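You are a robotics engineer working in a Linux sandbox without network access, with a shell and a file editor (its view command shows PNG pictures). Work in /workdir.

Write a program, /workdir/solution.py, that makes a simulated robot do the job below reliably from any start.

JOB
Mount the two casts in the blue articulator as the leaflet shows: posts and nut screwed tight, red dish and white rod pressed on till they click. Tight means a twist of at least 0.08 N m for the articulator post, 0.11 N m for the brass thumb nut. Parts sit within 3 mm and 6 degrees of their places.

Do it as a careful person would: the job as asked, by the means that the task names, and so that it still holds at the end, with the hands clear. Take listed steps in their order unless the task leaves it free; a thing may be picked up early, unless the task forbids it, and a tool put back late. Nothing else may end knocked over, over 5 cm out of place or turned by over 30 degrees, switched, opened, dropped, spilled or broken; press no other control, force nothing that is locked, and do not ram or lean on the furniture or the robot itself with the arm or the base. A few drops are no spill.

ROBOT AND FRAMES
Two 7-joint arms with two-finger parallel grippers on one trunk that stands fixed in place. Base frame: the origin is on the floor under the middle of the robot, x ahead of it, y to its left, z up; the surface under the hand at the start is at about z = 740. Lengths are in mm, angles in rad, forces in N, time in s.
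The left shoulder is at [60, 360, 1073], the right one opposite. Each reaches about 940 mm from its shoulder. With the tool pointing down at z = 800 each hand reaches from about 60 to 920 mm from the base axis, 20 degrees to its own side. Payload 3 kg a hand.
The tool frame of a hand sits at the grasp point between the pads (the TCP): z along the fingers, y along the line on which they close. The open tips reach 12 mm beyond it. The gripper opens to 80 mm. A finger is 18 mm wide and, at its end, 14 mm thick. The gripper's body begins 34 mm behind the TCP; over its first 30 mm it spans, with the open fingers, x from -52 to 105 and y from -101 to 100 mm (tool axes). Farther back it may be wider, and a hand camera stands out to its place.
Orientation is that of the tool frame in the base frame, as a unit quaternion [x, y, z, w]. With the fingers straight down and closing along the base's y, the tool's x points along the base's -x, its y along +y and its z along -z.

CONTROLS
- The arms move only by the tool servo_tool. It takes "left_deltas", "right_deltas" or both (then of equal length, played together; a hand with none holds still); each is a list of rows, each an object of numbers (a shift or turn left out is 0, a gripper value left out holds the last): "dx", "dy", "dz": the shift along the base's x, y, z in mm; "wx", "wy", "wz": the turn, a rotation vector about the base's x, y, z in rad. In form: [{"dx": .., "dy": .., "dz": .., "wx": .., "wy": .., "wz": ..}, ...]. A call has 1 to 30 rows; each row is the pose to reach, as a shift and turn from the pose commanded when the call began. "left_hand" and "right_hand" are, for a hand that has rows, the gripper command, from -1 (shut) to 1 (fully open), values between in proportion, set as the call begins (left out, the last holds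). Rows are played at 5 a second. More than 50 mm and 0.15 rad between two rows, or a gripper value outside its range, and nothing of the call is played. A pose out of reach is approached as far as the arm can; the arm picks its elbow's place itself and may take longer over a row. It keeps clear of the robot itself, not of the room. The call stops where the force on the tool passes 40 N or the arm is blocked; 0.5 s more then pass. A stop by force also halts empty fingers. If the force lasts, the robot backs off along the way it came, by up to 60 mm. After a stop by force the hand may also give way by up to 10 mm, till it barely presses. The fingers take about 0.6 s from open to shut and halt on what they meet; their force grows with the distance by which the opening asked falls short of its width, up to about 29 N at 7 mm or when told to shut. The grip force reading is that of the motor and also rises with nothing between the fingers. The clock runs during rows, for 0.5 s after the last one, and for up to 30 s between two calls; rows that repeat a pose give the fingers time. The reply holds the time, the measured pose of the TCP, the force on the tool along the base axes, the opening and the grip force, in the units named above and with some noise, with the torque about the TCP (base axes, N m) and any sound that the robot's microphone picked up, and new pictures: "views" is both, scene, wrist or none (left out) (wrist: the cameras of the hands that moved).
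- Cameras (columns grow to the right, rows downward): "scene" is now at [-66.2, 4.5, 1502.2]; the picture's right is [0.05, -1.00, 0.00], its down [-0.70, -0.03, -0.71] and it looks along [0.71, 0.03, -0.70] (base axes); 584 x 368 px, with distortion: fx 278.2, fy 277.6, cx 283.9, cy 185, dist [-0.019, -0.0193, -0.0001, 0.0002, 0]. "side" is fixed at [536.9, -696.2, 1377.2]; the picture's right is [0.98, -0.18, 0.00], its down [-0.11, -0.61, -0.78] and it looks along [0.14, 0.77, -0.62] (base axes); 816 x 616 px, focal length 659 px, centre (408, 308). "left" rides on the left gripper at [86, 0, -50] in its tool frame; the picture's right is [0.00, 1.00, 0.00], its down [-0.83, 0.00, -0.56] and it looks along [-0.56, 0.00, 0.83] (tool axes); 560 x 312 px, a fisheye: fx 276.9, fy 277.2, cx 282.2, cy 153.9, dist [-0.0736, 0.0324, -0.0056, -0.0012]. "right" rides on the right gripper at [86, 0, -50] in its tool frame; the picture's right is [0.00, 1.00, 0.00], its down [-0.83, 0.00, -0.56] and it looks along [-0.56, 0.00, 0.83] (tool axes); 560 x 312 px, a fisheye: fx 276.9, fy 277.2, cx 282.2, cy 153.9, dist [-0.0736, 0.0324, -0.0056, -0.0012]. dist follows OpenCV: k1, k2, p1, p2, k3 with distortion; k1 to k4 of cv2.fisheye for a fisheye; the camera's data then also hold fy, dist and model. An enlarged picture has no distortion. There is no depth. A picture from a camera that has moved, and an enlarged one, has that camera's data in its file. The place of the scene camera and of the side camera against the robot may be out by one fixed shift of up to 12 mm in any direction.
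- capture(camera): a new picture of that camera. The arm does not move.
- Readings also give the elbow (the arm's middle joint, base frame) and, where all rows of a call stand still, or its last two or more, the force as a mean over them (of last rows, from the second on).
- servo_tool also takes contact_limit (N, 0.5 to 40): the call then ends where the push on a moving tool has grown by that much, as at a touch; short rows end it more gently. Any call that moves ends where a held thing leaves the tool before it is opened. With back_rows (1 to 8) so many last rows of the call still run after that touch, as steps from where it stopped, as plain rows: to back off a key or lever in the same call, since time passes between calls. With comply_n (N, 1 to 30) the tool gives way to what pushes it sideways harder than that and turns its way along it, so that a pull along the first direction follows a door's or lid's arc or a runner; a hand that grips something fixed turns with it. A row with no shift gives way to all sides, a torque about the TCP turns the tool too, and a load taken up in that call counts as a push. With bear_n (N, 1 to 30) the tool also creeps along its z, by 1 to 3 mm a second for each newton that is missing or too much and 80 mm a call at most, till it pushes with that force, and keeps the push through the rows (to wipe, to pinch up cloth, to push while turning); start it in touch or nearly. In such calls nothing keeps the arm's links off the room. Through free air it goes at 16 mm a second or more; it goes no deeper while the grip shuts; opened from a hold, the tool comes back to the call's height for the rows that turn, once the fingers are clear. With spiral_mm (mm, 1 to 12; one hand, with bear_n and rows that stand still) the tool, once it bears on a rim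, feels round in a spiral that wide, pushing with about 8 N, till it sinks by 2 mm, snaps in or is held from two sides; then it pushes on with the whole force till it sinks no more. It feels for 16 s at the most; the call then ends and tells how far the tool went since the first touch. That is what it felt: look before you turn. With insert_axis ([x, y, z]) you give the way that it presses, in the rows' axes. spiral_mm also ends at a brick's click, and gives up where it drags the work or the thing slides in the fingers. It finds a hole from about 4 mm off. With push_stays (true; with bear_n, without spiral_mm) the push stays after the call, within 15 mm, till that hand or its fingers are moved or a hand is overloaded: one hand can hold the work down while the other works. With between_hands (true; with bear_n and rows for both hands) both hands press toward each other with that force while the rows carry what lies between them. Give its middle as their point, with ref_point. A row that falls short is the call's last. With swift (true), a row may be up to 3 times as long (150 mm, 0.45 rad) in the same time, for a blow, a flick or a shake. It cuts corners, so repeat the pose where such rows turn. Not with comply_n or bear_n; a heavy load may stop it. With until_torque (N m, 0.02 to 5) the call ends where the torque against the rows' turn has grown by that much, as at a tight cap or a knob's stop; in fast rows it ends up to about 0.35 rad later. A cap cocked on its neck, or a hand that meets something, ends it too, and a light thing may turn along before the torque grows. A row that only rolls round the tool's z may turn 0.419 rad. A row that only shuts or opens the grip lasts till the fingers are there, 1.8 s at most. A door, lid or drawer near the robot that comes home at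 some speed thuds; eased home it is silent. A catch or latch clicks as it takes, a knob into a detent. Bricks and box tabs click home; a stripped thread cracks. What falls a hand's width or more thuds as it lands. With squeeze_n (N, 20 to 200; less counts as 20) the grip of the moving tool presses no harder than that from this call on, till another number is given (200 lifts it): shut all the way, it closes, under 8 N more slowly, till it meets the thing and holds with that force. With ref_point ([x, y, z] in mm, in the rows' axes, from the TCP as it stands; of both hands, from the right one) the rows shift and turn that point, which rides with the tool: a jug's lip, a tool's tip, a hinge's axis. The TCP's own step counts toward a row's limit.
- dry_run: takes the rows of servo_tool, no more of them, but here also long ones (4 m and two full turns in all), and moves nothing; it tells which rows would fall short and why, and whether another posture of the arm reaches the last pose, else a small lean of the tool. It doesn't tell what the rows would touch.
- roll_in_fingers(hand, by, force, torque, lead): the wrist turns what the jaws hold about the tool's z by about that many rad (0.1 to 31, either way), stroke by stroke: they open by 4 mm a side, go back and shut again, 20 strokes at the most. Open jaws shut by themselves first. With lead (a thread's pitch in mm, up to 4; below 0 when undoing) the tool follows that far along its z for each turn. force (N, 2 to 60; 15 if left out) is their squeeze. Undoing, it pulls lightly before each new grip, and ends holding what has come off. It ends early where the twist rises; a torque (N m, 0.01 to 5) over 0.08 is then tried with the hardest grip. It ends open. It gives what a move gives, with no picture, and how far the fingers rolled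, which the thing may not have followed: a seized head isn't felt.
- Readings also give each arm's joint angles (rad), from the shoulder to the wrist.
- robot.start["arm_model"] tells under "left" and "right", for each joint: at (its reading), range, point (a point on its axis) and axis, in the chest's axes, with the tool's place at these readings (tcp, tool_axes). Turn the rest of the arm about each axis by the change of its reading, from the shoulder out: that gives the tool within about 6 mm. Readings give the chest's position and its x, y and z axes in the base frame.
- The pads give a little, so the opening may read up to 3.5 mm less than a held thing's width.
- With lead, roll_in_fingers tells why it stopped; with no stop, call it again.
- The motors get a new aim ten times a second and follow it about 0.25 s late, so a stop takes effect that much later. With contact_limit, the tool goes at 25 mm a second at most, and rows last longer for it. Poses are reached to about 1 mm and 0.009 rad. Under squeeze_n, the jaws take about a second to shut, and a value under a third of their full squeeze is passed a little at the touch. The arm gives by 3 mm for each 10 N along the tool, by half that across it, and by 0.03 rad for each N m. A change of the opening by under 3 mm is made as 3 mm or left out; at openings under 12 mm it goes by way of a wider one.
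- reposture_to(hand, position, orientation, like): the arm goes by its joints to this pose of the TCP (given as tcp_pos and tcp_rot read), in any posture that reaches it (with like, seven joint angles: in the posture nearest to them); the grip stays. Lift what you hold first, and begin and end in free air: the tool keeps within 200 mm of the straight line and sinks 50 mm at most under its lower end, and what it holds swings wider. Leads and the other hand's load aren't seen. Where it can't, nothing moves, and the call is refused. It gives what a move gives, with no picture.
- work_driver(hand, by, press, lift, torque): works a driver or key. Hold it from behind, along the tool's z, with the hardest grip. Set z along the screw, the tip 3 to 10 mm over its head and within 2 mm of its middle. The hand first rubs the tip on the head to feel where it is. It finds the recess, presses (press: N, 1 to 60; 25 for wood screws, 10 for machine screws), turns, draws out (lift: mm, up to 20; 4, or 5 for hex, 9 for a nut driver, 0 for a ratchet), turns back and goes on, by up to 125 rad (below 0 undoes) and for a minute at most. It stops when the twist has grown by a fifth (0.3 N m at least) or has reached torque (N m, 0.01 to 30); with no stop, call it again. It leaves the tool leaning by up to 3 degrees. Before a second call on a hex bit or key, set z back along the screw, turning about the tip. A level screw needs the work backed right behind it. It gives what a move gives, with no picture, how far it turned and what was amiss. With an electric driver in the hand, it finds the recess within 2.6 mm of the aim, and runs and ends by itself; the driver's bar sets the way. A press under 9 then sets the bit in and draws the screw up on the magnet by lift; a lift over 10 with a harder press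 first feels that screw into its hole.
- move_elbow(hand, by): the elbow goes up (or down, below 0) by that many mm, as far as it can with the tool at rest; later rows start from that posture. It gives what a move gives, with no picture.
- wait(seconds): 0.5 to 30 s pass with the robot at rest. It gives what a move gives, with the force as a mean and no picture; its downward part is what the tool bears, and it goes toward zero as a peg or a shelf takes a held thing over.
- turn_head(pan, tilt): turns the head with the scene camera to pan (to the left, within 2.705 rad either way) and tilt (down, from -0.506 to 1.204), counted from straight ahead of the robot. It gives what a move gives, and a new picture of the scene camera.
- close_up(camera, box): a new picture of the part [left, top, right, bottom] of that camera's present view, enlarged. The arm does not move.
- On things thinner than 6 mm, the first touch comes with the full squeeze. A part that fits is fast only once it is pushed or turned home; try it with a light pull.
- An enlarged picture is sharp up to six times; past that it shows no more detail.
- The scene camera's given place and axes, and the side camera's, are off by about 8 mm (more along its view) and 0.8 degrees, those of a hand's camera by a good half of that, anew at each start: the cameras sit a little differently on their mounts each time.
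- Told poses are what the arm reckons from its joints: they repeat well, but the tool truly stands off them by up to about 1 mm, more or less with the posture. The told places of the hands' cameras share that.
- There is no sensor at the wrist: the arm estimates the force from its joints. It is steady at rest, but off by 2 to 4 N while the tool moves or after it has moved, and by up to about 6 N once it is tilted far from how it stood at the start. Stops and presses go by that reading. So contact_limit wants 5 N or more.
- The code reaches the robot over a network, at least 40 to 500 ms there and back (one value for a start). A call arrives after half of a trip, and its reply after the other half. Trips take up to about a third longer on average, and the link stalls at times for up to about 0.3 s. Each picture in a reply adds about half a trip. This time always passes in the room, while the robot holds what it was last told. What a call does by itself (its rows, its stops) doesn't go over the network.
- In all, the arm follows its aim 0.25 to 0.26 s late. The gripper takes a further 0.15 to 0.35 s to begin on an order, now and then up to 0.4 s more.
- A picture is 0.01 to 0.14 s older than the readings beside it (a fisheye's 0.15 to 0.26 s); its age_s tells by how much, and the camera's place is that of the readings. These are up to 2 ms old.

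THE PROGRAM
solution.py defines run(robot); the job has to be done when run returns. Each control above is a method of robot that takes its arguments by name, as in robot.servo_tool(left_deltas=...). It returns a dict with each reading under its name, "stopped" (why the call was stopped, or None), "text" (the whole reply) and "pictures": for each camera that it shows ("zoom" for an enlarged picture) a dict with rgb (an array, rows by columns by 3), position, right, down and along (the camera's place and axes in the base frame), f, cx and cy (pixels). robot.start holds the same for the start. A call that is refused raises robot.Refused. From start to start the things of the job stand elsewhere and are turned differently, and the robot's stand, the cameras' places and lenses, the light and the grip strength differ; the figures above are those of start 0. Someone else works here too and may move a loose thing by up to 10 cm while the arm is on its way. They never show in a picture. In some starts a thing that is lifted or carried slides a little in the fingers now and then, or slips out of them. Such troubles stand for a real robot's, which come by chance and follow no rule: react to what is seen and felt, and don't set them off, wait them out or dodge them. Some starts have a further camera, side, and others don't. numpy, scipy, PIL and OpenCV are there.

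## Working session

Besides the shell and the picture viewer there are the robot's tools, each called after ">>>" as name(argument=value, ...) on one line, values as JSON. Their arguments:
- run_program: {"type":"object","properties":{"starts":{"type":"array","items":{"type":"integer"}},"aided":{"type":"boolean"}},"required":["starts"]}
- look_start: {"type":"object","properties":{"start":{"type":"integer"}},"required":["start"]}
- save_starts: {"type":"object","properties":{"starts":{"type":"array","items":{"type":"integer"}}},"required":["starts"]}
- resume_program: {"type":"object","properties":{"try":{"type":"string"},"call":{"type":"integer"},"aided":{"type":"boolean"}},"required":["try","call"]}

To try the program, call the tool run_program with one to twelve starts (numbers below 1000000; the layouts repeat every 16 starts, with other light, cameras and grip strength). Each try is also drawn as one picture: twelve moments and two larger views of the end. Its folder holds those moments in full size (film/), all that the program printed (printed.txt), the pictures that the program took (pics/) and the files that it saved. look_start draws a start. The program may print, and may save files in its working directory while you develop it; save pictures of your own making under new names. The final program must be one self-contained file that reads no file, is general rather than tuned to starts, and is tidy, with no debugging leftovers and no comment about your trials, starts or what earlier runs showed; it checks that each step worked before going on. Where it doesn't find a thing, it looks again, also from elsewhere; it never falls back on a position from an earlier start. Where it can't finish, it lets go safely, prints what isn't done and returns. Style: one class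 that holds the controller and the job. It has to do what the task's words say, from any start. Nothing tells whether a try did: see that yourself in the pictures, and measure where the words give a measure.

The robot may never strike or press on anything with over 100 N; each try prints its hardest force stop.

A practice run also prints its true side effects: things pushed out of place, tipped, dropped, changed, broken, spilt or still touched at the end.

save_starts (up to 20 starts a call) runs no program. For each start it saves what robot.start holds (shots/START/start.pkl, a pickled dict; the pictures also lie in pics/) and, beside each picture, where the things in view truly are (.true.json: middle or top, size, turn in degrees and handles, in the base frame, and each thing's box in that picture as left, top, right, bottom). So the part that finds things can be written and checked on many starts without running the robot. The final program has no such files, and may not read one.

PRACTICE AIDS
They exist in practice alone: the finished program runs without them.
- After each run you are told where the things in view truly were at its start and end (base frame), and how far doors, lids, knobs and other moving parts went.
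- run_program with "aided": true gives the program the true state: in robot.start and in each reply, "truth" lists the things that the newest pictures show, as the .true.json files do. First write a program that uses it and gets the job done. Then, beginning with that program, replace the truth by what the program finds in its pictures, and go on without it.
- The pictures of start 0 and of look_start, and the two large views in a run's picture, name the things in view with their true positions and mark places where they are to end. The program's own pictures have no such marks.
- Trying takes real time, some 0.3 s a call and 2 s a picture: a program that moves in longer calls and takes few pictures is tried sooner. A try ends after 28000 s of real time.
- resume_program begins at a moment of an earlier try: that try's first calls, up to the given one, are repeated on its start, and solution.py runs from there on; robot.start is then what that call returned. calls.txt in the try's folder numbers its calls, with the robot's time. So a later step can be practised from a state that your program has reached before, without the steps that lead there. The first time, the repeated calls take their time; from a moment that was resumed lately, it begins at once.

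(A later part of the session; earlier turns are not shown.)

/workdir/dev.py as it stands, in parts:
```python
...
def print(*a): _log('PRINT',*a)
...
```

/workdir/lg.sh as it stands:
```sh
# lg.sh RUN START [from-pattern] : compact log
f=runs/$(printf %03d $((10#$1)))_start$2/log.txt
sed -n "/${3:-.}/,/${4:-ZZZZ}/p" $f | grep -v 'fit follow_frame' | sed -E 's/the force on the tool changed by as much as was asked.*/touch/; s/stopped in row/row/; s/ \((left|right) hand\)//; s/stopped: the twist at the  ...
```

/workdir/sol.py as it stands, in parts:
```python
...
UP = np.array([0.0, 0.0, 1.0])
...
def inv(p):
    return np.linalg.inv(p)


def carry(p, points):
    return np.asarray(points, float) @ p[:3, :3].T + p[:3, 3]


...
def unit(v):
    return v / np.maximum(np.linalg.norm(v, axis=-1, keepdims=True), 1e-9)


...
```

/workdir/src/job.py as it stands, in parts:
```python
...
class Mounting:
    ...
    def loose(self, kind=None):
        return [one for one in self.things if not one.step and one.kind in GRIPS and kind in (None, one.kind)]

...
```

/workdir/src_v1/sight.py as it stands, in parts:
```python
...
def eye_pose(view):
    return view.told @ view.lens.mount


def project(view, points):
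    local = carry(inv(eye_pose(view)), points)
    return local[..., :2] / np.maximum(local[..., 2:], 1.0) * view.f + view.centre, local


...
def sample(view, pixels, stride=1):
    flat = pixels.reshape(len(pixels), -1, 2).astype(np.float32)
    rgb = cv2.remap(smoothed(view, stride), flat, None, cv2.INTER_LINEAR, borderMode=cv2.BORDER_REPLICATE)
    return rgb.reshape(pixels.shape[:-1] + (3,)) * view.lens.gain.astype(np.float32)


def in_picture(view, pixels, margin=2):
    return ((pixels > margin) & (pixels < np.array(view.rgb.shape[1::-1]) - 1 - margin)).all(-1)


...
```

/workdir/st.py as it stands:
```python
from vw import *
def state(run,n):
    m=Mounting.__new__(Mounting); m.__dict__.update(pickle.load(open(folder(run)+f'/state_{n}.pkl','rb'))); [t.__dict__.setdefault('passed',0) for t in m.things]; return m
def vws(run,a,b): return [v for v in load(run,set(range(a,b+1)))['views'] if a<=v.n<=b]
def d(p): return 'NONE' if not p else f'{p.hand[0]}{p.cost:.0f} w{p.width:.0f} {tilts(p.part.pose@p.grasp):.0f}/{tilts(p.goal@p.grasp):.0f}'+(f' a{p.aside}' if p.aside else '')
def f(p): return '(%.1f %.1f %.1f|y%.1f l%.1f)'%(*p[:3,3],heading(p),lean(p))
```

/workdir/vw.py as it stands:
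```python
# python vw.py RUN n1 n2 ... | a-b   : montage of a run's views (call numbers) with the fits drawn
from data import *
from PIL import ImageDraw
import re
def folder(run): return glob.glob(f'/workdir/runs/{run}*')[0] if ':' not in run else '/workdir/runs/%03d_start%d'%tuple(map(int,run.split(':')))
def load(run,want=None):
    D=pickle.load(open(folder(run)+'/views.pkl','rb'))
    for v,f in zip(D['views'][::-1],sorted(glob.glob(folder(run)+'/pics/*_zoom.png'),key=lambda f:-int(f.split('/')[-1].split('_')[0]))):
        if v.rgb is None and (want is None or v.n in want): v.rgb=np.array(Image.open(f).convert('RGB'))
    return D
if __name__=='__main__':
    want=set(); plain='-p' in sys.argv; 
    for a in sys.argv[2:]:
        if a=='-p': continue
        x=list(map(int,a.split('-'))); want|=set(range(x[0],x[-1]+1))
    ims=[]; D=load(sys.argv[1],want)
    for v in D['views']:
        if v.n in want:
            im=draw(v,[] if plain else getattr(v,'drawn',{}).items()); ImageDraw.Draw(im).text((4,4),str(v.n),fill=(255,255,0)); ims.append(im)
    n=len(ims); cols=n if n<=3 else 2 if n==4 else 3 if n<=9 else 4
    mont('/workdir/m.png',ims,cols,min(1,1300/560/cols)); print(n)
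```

View /workdir/runs/021_start46/film.png

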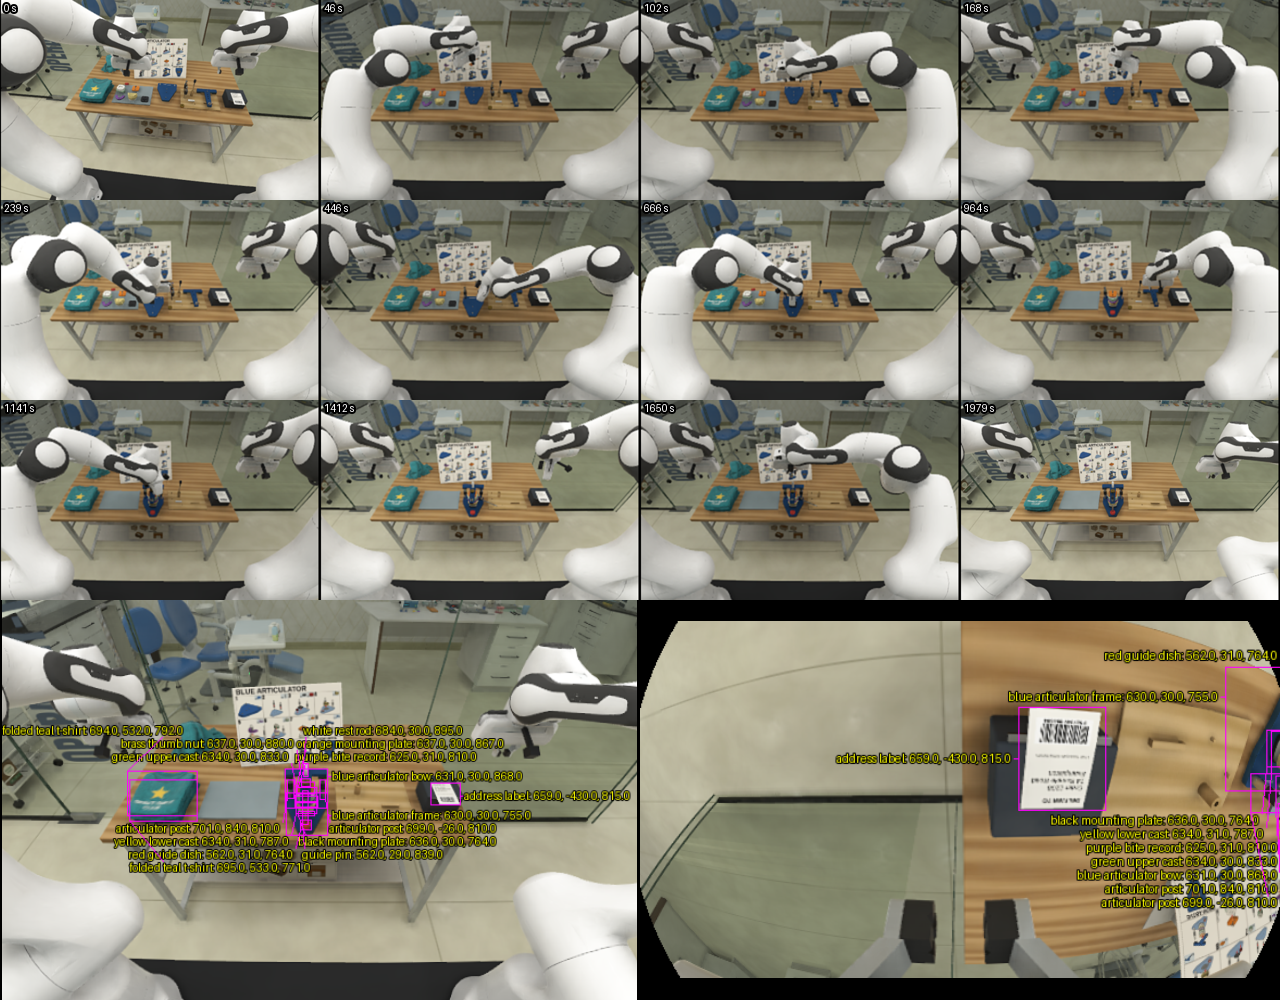

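```bash
cd /workdir && ./lg.sh 21 46 'draw_frame' 'place left' | grep -v "take_stock\|fit " | cut -c1-170 | head -24; echo ...; ./lg.sh 21 46 'slipped out' | grep -v "fit refit\|fit likel\|creep short\|held" | cut -c1-170 | head -60; grep -h -A3 "take frame" runs/02[01]*/log.txt | grep "creep\|width" | awk '{printf "%s %s | ", $4,$3 ; if ($2=="creep") printf "%s ", $7}' | cut -c1-900
```

```text
 80 #47 draw_frame_near 
 108 #52 take frame right cost2.6 (673.8 28.8 773.6|y89 t0.0) -> (563.8 30.9 773.6|y89 t0.0) open22 aside0
 116 creep short 0.1 (673.6 28.9 773.7|y89 t0.3)
 118 width 7.6
 118 #56 servo {} [659.4 28.9 775.5] F [-3. -4. -2.] w 0.0 | row 4: the held thing left the tool
 154 #68 search frame
 168 FOUND (738.5 27.1 740.0|y-0.9 l0.0) mid [738. 27. 758.] []
 168 PRINT left post: the frame has moved
 168 #74 draw_frame_near 
 180 #79 take frame right cost2.6 (670.2 28.2 773.6|y89 t0.0) -> (560.2 29.9 773.6|y89 t0.0) open22 aside0
 188 creep short 0.3 (670.3 28.4 773.9|y89 t0.1)
 193 PRINT left post: the fingers didn't get hold of the frame
 193 #84 draw_frame_near 
 212 #90 take frame left cost2.6 (671.1 27.5 773.6|y-91 t0.0) -> (561.1 29.2 773.6|y-91 t0.0) open22 aside0
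 220 creep short 0.4 (671.2 27.3 774.0|y-91 t0.1)
 222 width 7.6
 239 #100 place left post
...
 1375 PRINT guide pin: the guide pin slipped out of the fingers
 1375 #413 place guide pin
 1375 #413 search guide pin
 1397 FOUND (568.2 105.4 804.3|y170.5 l85.9) mid [638. 94. 809.] []
 1397 #420 inspect guide pin
 1432 fit measure guide pin 3 0.07/0.05 (568.1 108.9 808.4|y167.9 l88.9) d [ 4.2 -3.5 -0.3]
 1432 fit measure guide pin 1 0.00/0.00 (709.2 -44.3 772.8|y77.6 l76.0) d [0. 0. 0.]
 1432 PRINT guide pin: the guide pin isn't where it was
 1432 #429 place guide pin
 1432 #429 search guide pin
 1458 FOUND (713.0 -80.9 747.2|y-61.7 l4.9) mid [710. -76. 817.] []
 1478 CHECK bow (-0.3 0.7 -0.0|y-1.2 l0.3) nominal (0.4 1.3 -0.0|y-1.1 l0.3)
 1485 #443 search guide pin
 1550 FOUND (545.1 -286.3 778.9|y-78.8 l103.1) mid [ 532. -219. 763.] []
 1550 PRINT guide pin: the guide pin has been moved
 1550 #473 place guide pin
 1566 CHECK bow (-0.4 0.8 -0.1|y-1.6 l0.5) nominal (0.4 1.3 -0.1|y-1.5 l0.5)
 1574 #480 search guide pin
 1587 FOUND (740.6 101.6 765.0|y74.0 l73.2) mid [722. 37. 785.] []
 1587 PRINT guide pin: the guide pin has been moved
 1587 #486 place guide pin
 1604 CHECK bow (-0.4 0.7 -0.1|y-1.5 l0.4) nominal (0.3 1.3 -0.1|y-1.4 l0.4)
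 1627 fit measure guide pin 2 0.13/0.10 (742.5 103.2 761.8|y73.3 l70.9) d [-2.5 -1.4 -2.9]
 1627 fit measure guide pin 1 0.12/0.07 (585.3 -72.3 759.6|y21.5 l70.8) d [-0. 0.3 -0.4]
 1627 PRINT guide pin: the guide pin isn't where it was
 1627 #497 place guide pin
 1627 #497 search guide pin
 1709 FOUND (462.0 123.0 772.0|y79.8 l94.7) mid [450. 54. 766.] []
 1736 CHECK bow (-2.1 -0.2 0.1|y-0.2 l0.5) nominal (-1.3 0.4 0.1|y-0.1 l0.5)
 1739 #537 search guide pin
 1764 FOUND (621.5 -127.0 765.9|y-105.2 l72.0) mid [639. -62. 788.] []
 1764 PRINT guide pin: the guide pin has been moved
 1764 #545 place guide pin
 1764 #545 inspect guide pin
 1811 fit measure guide pin 3 0.16/0.03 (624.6 -127.6 768.8|y-104.1 l69.2) d [2.6 3.2 1.1]
 1811 fit measure guide pin 1 0.65/0.56 (631.7 -133.0 749.9|y67.1 l82.5) d [ 0.4 -0.3 0.5]
 1811 #554 hand_over guide pin guide pin
 1852 fit measure guide pin 2 0.60/0.45 (630.8 -133.3 749.9|y-113.3 l82.8) d [-1. -0.4 -0.2]
 1852 fit measure guide pin 1 0.60/0.43 (630.9 -133.1 749.8|y-113.3 l82.9) d [-0.1 0. 0.2]
 1852 #559 take guide pin right cost18.9 (655.9 -73.8 767.6|y64 t16.6) -> (562.3 135.6 938.6|y90 t0.0) open24 aside0
 1888 width 6.8
 1904 #567 take guide pin left cost0.6 (562.6 199.4 927.9|y-0 t90.7) -> (562.3 30.4 898.9|y-76 t0.0) open30 aside0
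 1913 width 15.8
 1949 #582 insert guide pin left 
 1957 #586 servo {cl5.5} [562.9 29.4 898.2] F [-0. 2. 1.] w 15.8 | row 25: touch
 1963 insert True [-0.2 0. 0.8]
 1972 CHECK guide pin (-0.1 1.1 0.9|y0.0 l0.6) nominal (0.4 -0.4 0.9|y1.5 l0.6)
 1979 PRINT The casts are mounted.
 1979 real 2315 s, cpu 310 s
0.2 short | 772.5|y-90  7.3 | -0.0 short | 772.3|y-90  7.4 | -0.4 short | 771.9|y91  7.4 | 0.6 short | 772.9|y-90  7.4 | 0.8 short | 773.1|y89 0.4 short | 772.7|y-90  7.6 | 0.2 short | 772.5|y-86  7.6 | -0.4 short | 771.9|y-90  7.6 | -0.1 short | 773.5|y-88  7.5 | -0.5 short | 773.1|y-90  7.5 | 0.1 short | 773.7|y-90  7.6 | -0.3 short | 773.3|y-90  7.5 | -0.4 short | 773.2|y-94  7.6 | 0.6 short | 774.2|y90  7.4 | 0.3 short | 773.9|y91  7.6 | 0.1 short | 773.7|y89  7.6 | 0.3 short | 773.9|y89 0.4 short | 774.0|y-91  7.6 | 
```

```bash
cd /workdir && grep -n "guide pin" src/parts.py; sed -n '/def revolved\|def turned\|def lathe/,/^$/p' src/*.py | head -20; sed -n '/^def build/,/^def /p' src/geo.py; python vw.py 21:46 415 417 419 431 550 556 -p
```

```text
83:    "guide pin": [(lathe([(0.8, 0), (4, 7), (4, 123)]), "steel"), (lathe([(8, 123), (8, 140), (7, 141)]), "black")],
90:SLENDER = ("post", "rod", "guide pin")
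97:          **dict.fromkeys(("post", "dish", "nut", "rod", "guide pin"), 0)}
151:    "guide pin": grip((0, 0, 131), AROUND, 16) + grip((0, 0, 100), AROUND, 8, 4) + grip((0, 0, 65), AROUND, 8, 10),
173:    step("guide pin", "guide pin", "bow", (-74, 0, -82.8), 116.8, 108),
def lathe(profile, x=0.0, y=0.0, sides=36):
    """A round solid from (radius, height) pairs, from the bottom up."""
    angle = np.arange(sides) * 2 * np.pi / sides
    ring = np.c_[np.cos(angle), np.sin(angle)]
    return np.array([level(ring * r + (x, y), z) for r, z in profile])

def build(solids, spacing=1.5, cell=0.5):
    """A model from (rings, colour) pairs: samples of its edges and its skin, and cells that hold its colours."""
    columns = zip(*(edge_samples(rings, role in HOLLOWS and role, spacing) for rings, role in solids))
    place, along, one, two, length = map(np.concatenate, columns)
    corners = np.concatenate([rings.reshape(-1, 3) for rings, _ in solids])
    low, high = corners.min(0), corners.max(0)
    origin = low - 2 * cell
    cells = np.zeros(np.ceil((high - origin) / cell).astype(int)[::-1] + 3, np.uint8)
    for rings, role in solids:
        heights = rings[:, 0, 2]
        for k, layer in enumerate(cells):
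            z = origin[2] + k * cell
            if heights[0] - 1e-6 <= z <= heights[-1] + 1e-6:
                i = min(np.searchsorted(heights, z, "right"), len(heights) - 1)
                mix = (z - heights[i - 1]) / max(heights[i] - heights[i - 1], 1e-9)
                ring = (rings[i - 1] * (1 - mix) + rings[i] * mix - origin)[:, :2] / cell
                paint = 0 if role in HOLLOWS else list(COLOURS).index(role)
                cv2.fillPoly(layer, [np.rint(ring * 16).astype(np.int32)], paint, shift=4)
    skin = np.argwhere((cells > 0) & ~ndimage.binary_erosion(cells > 0))[:, ::-1] * cell + origin
    skin = thinned(skin, spacing)
    model = Record(place=place, along=along, one=one, two=two, length=length, outward=unit(one + two),
                   low=low, high=high, middle=(low + high) / 2, radius=norm(high - low) / 2,
                   cells=cells, origin=origin, cell=cell, skin=skin)
    model.colour = paint_at(model, place - 0.9 * model.outward)
    model.tinted = skin[paint_at(model, skin) > STEEL]
    model.coarse = thinned(skin, 3)
    return model


def paint_at(model, points):
4
```

```bash
cd /workdir && python - <<'E'
from st import *
D=load('21:46',set()); print([v.n for v in D['views'] if v.n>405])
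E
```

```text
[407, 415, 417, 420, 424, 426, 428, 429, 431, 433, 435, 438, 440, 442, 443, 445, 447, 449, 452, 454, 456, 458, 461, 463, 465, 467, 469, 471, 473, 475, 477, 479, 480, 482, 484, 486, 488, 490, 492, 493, 497, 501, 503, 505, 508, 510, 512, 514, 517, 519, 521, 523, 525, 527, 529, 532, 534, 536, 537, 539, 542, 545, 549, 551, 553, 554, 556, 557, 559, 567, 577, 579, 582, 589, 591]
```

```bash
cd /workdir && python vw.py 21:46 415 417 420 433 549 556 -p
```

```text
6
```

View /workdir/m.png

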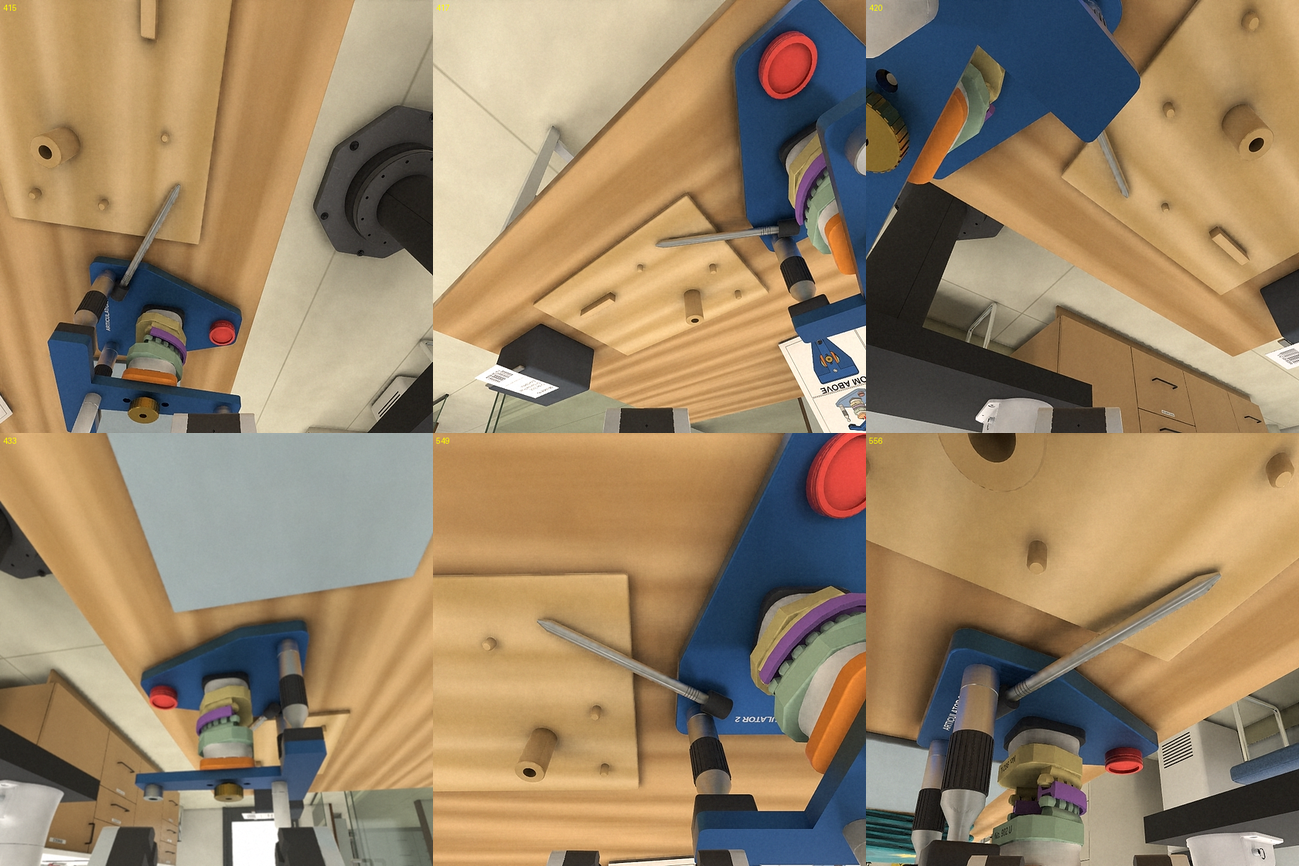

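```bash
cd /workdir && sed -n '/^def edges_near/,/^def /p' src/sight.py | head -40; cat > t35.py <<'E'
from st import *
def stats(run,ns,P):
    out=[]
    for v in vws(run,min(ns),max(ns)):
        if v.n not in ns: continue
        p=P if P is not None else v.drawn.get('guide pin')
        if p is None: continue
        z=np.arange(50,105,2.); eye=carry(inv(p),eye_pose(v)[:3,3]); side=unit(np.cross(eye,UP))
        pts=np.concatenate([np.c_[np.zeros((len(z),2)),z]+side*o for o in (-2.5,-1,1,2.5)])
        px=project(v,carry(p,pts))[0]; px=px[in_picture(v,px)]
        if len(px)<20: continue
        c=sample(v,px[:,None])[:,0]; L=np.log(c+12); a,b=L[:,0]-L[:,1],L[:,2]-L[:,1]
        print(run,v.n,'a %.2f±%.2f b %.2f±%.2f v %d..%d'%(a.mean(),a.std(),b.mean(),b.std(),*np.percentile(c.max(1),[10,90])))
D=load('21:46',set()); P=[v.drawn['guide pin'] for v in D['views'] if v.n==559][0]
stats('21:46',[415,417,549,556,559],P)
for run in ('21:32','21:24','21:26','21:45','20:23','20:18'):
    m=state(run,47); stats(run,[35,37,39,41,43],m.loose('guide pin')[0].pose)
E
python t35.py
```

```text
def edges_near(view, places, along, reach, outward=None, colour=None):
    """For points on edges: the picture's edges up to `reach` mm to either side, with their strengths."""
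    pixels, local = project(view, places)
    keep = in_picture(view, pixels) & (local[:, 2] > 20)
    if keep.sum() < 4:
        return None
    pixels, local, places = pixels[keep], local[keep], places[keep]
    size = local[:, 2] / view.f
    tangent = (project(view, places + 0.1 * along[keep])[0] - pixels) * 10
    normal = unit(tangent)[:, ::-1] * (1, -1)
    if outward is not None:
        normal *= np.where(dot(project(view, places + outward[keep])[0] - pixels, normal) < 0, -1, 1)[:, None]
    stride = int(min(np.ceil(reach / np.median(size) / 8), 8))
    count = int(np.clip(np.ceil(reach / np.median(size) / stride), 3, 12))
    steps = np.arange(-count - 2, count + 3) * stride
    line = pixels[:, None] + normal[:, None] * steps[:, None]
    strip = sample(view, line[:, None] + unit(tangent)[:, None, None] * stride * np.array([-1, 0, 1])[:, None, None], stride)
    profile = strip.mean(1)
    across = np.linalg.norm(profile[:, 2:] - profile[:, :-2], axis=2)
    askew = np.linalg.norm(strip[:, 2, 2:-2] - strip[:, 0, 2:-2], axis=2)
    before, peak, after = across[:, :-2], across[:, 1:-1], across[:, 2:]
    offset = steps[2:-2] + stride * np.clip(0.5 * (before - after) / np.minimum(before - 2 * peak + after, -1e-3), -0.5, 0.5)
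    contrast = np.maximum(peak - askew - 2, 0) / (profile[:, 2:-2].max(2) + 30)
    strength = contrast / (contrast + 0.07) * (peak >= before) * (peak > after) * in_picture(view, line[:, 2:-2])
    if colour is not None:
        match = likeness(profile, colour[keep, None])
        strength *= 0.1 + np.maximum(match[:, :-4], match[:, 1:-3]) * (0.9 - 0.3 * match[:, 4:] * (colour[keep, None] > STEEL))
    pull = np.c_[normal, -dot(normal, local[:, :2]) / local[:, 2]]
    return Record(keep=keep, offset=offset * size[:, None], strength=strength, size=size, places=places, local=local,
                  pull=pull, length=np.linalg.norm(tangent, axis=1) * size)


def blockers(view, scenery, placed, radius):
21:46 415 a 0.01±0.03 b -0.02±0.04 v 115..137
21:46 417 a 0.02±0.05 b -0.04±0.07 v 127..157
21:46 549 a 0.00±0.04 b -0.02±0.06 v 124..159
21:46 556 a 0.03±0.06 b -0.06±0.08 v 118..146
21:46 559 a -0.00±0.02 b -0.01±0.03 v 93..144
21:32 35 a 0.15±0.02 b -0.31±0.03 v 134..145
21:32 37 a 0.16±0.02 b -0.33±0.03 v 127..148
21:32 39 a 0.14±0.02 b -0.29±0.05 v 123..158
21:24 35 a 0.14±0.02 b -0.27±0.04 v 136..163
21:24 37 a 0.15±0.01 b -0.30±0.03 v 132..151
21:24 39 a 0.13±0.02 b -0.25±0.04 v 132..163
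21:26 35 a 0.13±0.01 b -0.27±0.04 v 127..144
21:26 37 a 0.14±0.02 b -0.29±0.05 v 124..142
21:26 39 a 0.12±0.02 b -0.24±0.04 v 114..136
21:45 35 a 0.16±0.01 b -0.29±0.05 v 131..145
21:45 37 a 0.17±0.01 b -0.32±0.02 v 119..134
21:45 39 a 0.15±0.02 b -0.27±0.06 v 135..157
21:45 41 a 0.11±0.05 b -0.15±0.08 v 83..139
20:23 35 a 0.14±0.02 b -0.26±0.05 v 151..174
20:23 37 a 0.15±0.02 b -0.29±0.04 v 141..159
20:23 39 a 0.13±0.02 b -0.22±0.05 v 138..173
20:18 35 a 0.16±0.01 b -0.32±0.03 v 118..141
20:18 37 a 0.17±0.01 b -0.33±0.03 v 127..147
20:18 39 a 0.15±0.01 b -0.31±0.03 v 108..131
```

```bash
cd /workdir && ls && wc -l src/*.py
```

```text
E11.pkl
E6.pkl
Es.pkl
Es2.pkl
build.py
cal.pkl
col.pkl
data.py
dev.py
devlib.py
drops.txt
e.py
e1.py
e2.py
e3.py
e4.py
e5.py
e6.py
e7.py
e8.py
exp.py
explib.py
found.pkl
geo.py
lg.sh
m.png
measure.py
mont.py
o1.txt
o2.txt
pics
resume.txt
runs
shots
showshots.py
sm.sh
sol.py
solution.py
src
src_v1
st.py
start0
stock17.pkl
stock20.pkl
stock22.pkl
stock28.pkl
sub.py
t1.py
t10.py
t11.py
t12.py
t13.py
t14.py
t15.py
t16.py
t17.py
t18.py
t19.py
t2.py
t20.py
t21.py
t22.py
t23.py
t24.py
t25.py
t26.py
t27.py
t28.py
t29.py
t3.py
t30.py
t31.py
t32.py
t33.py
t34.py
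t35.py
t4.py
t5.py
t6.py
t7.py
t8.py
t9.py
t_lay.py
top.py
vw.py
worlds.pkl
   104 src/arm.py
   231 src/find.py
   230 src/geo.py
    20 src/head.py
   816 src/job.py
   175 src/parts.py
   454 src/plan.py
   213 src/sight.py
  2243 total
```

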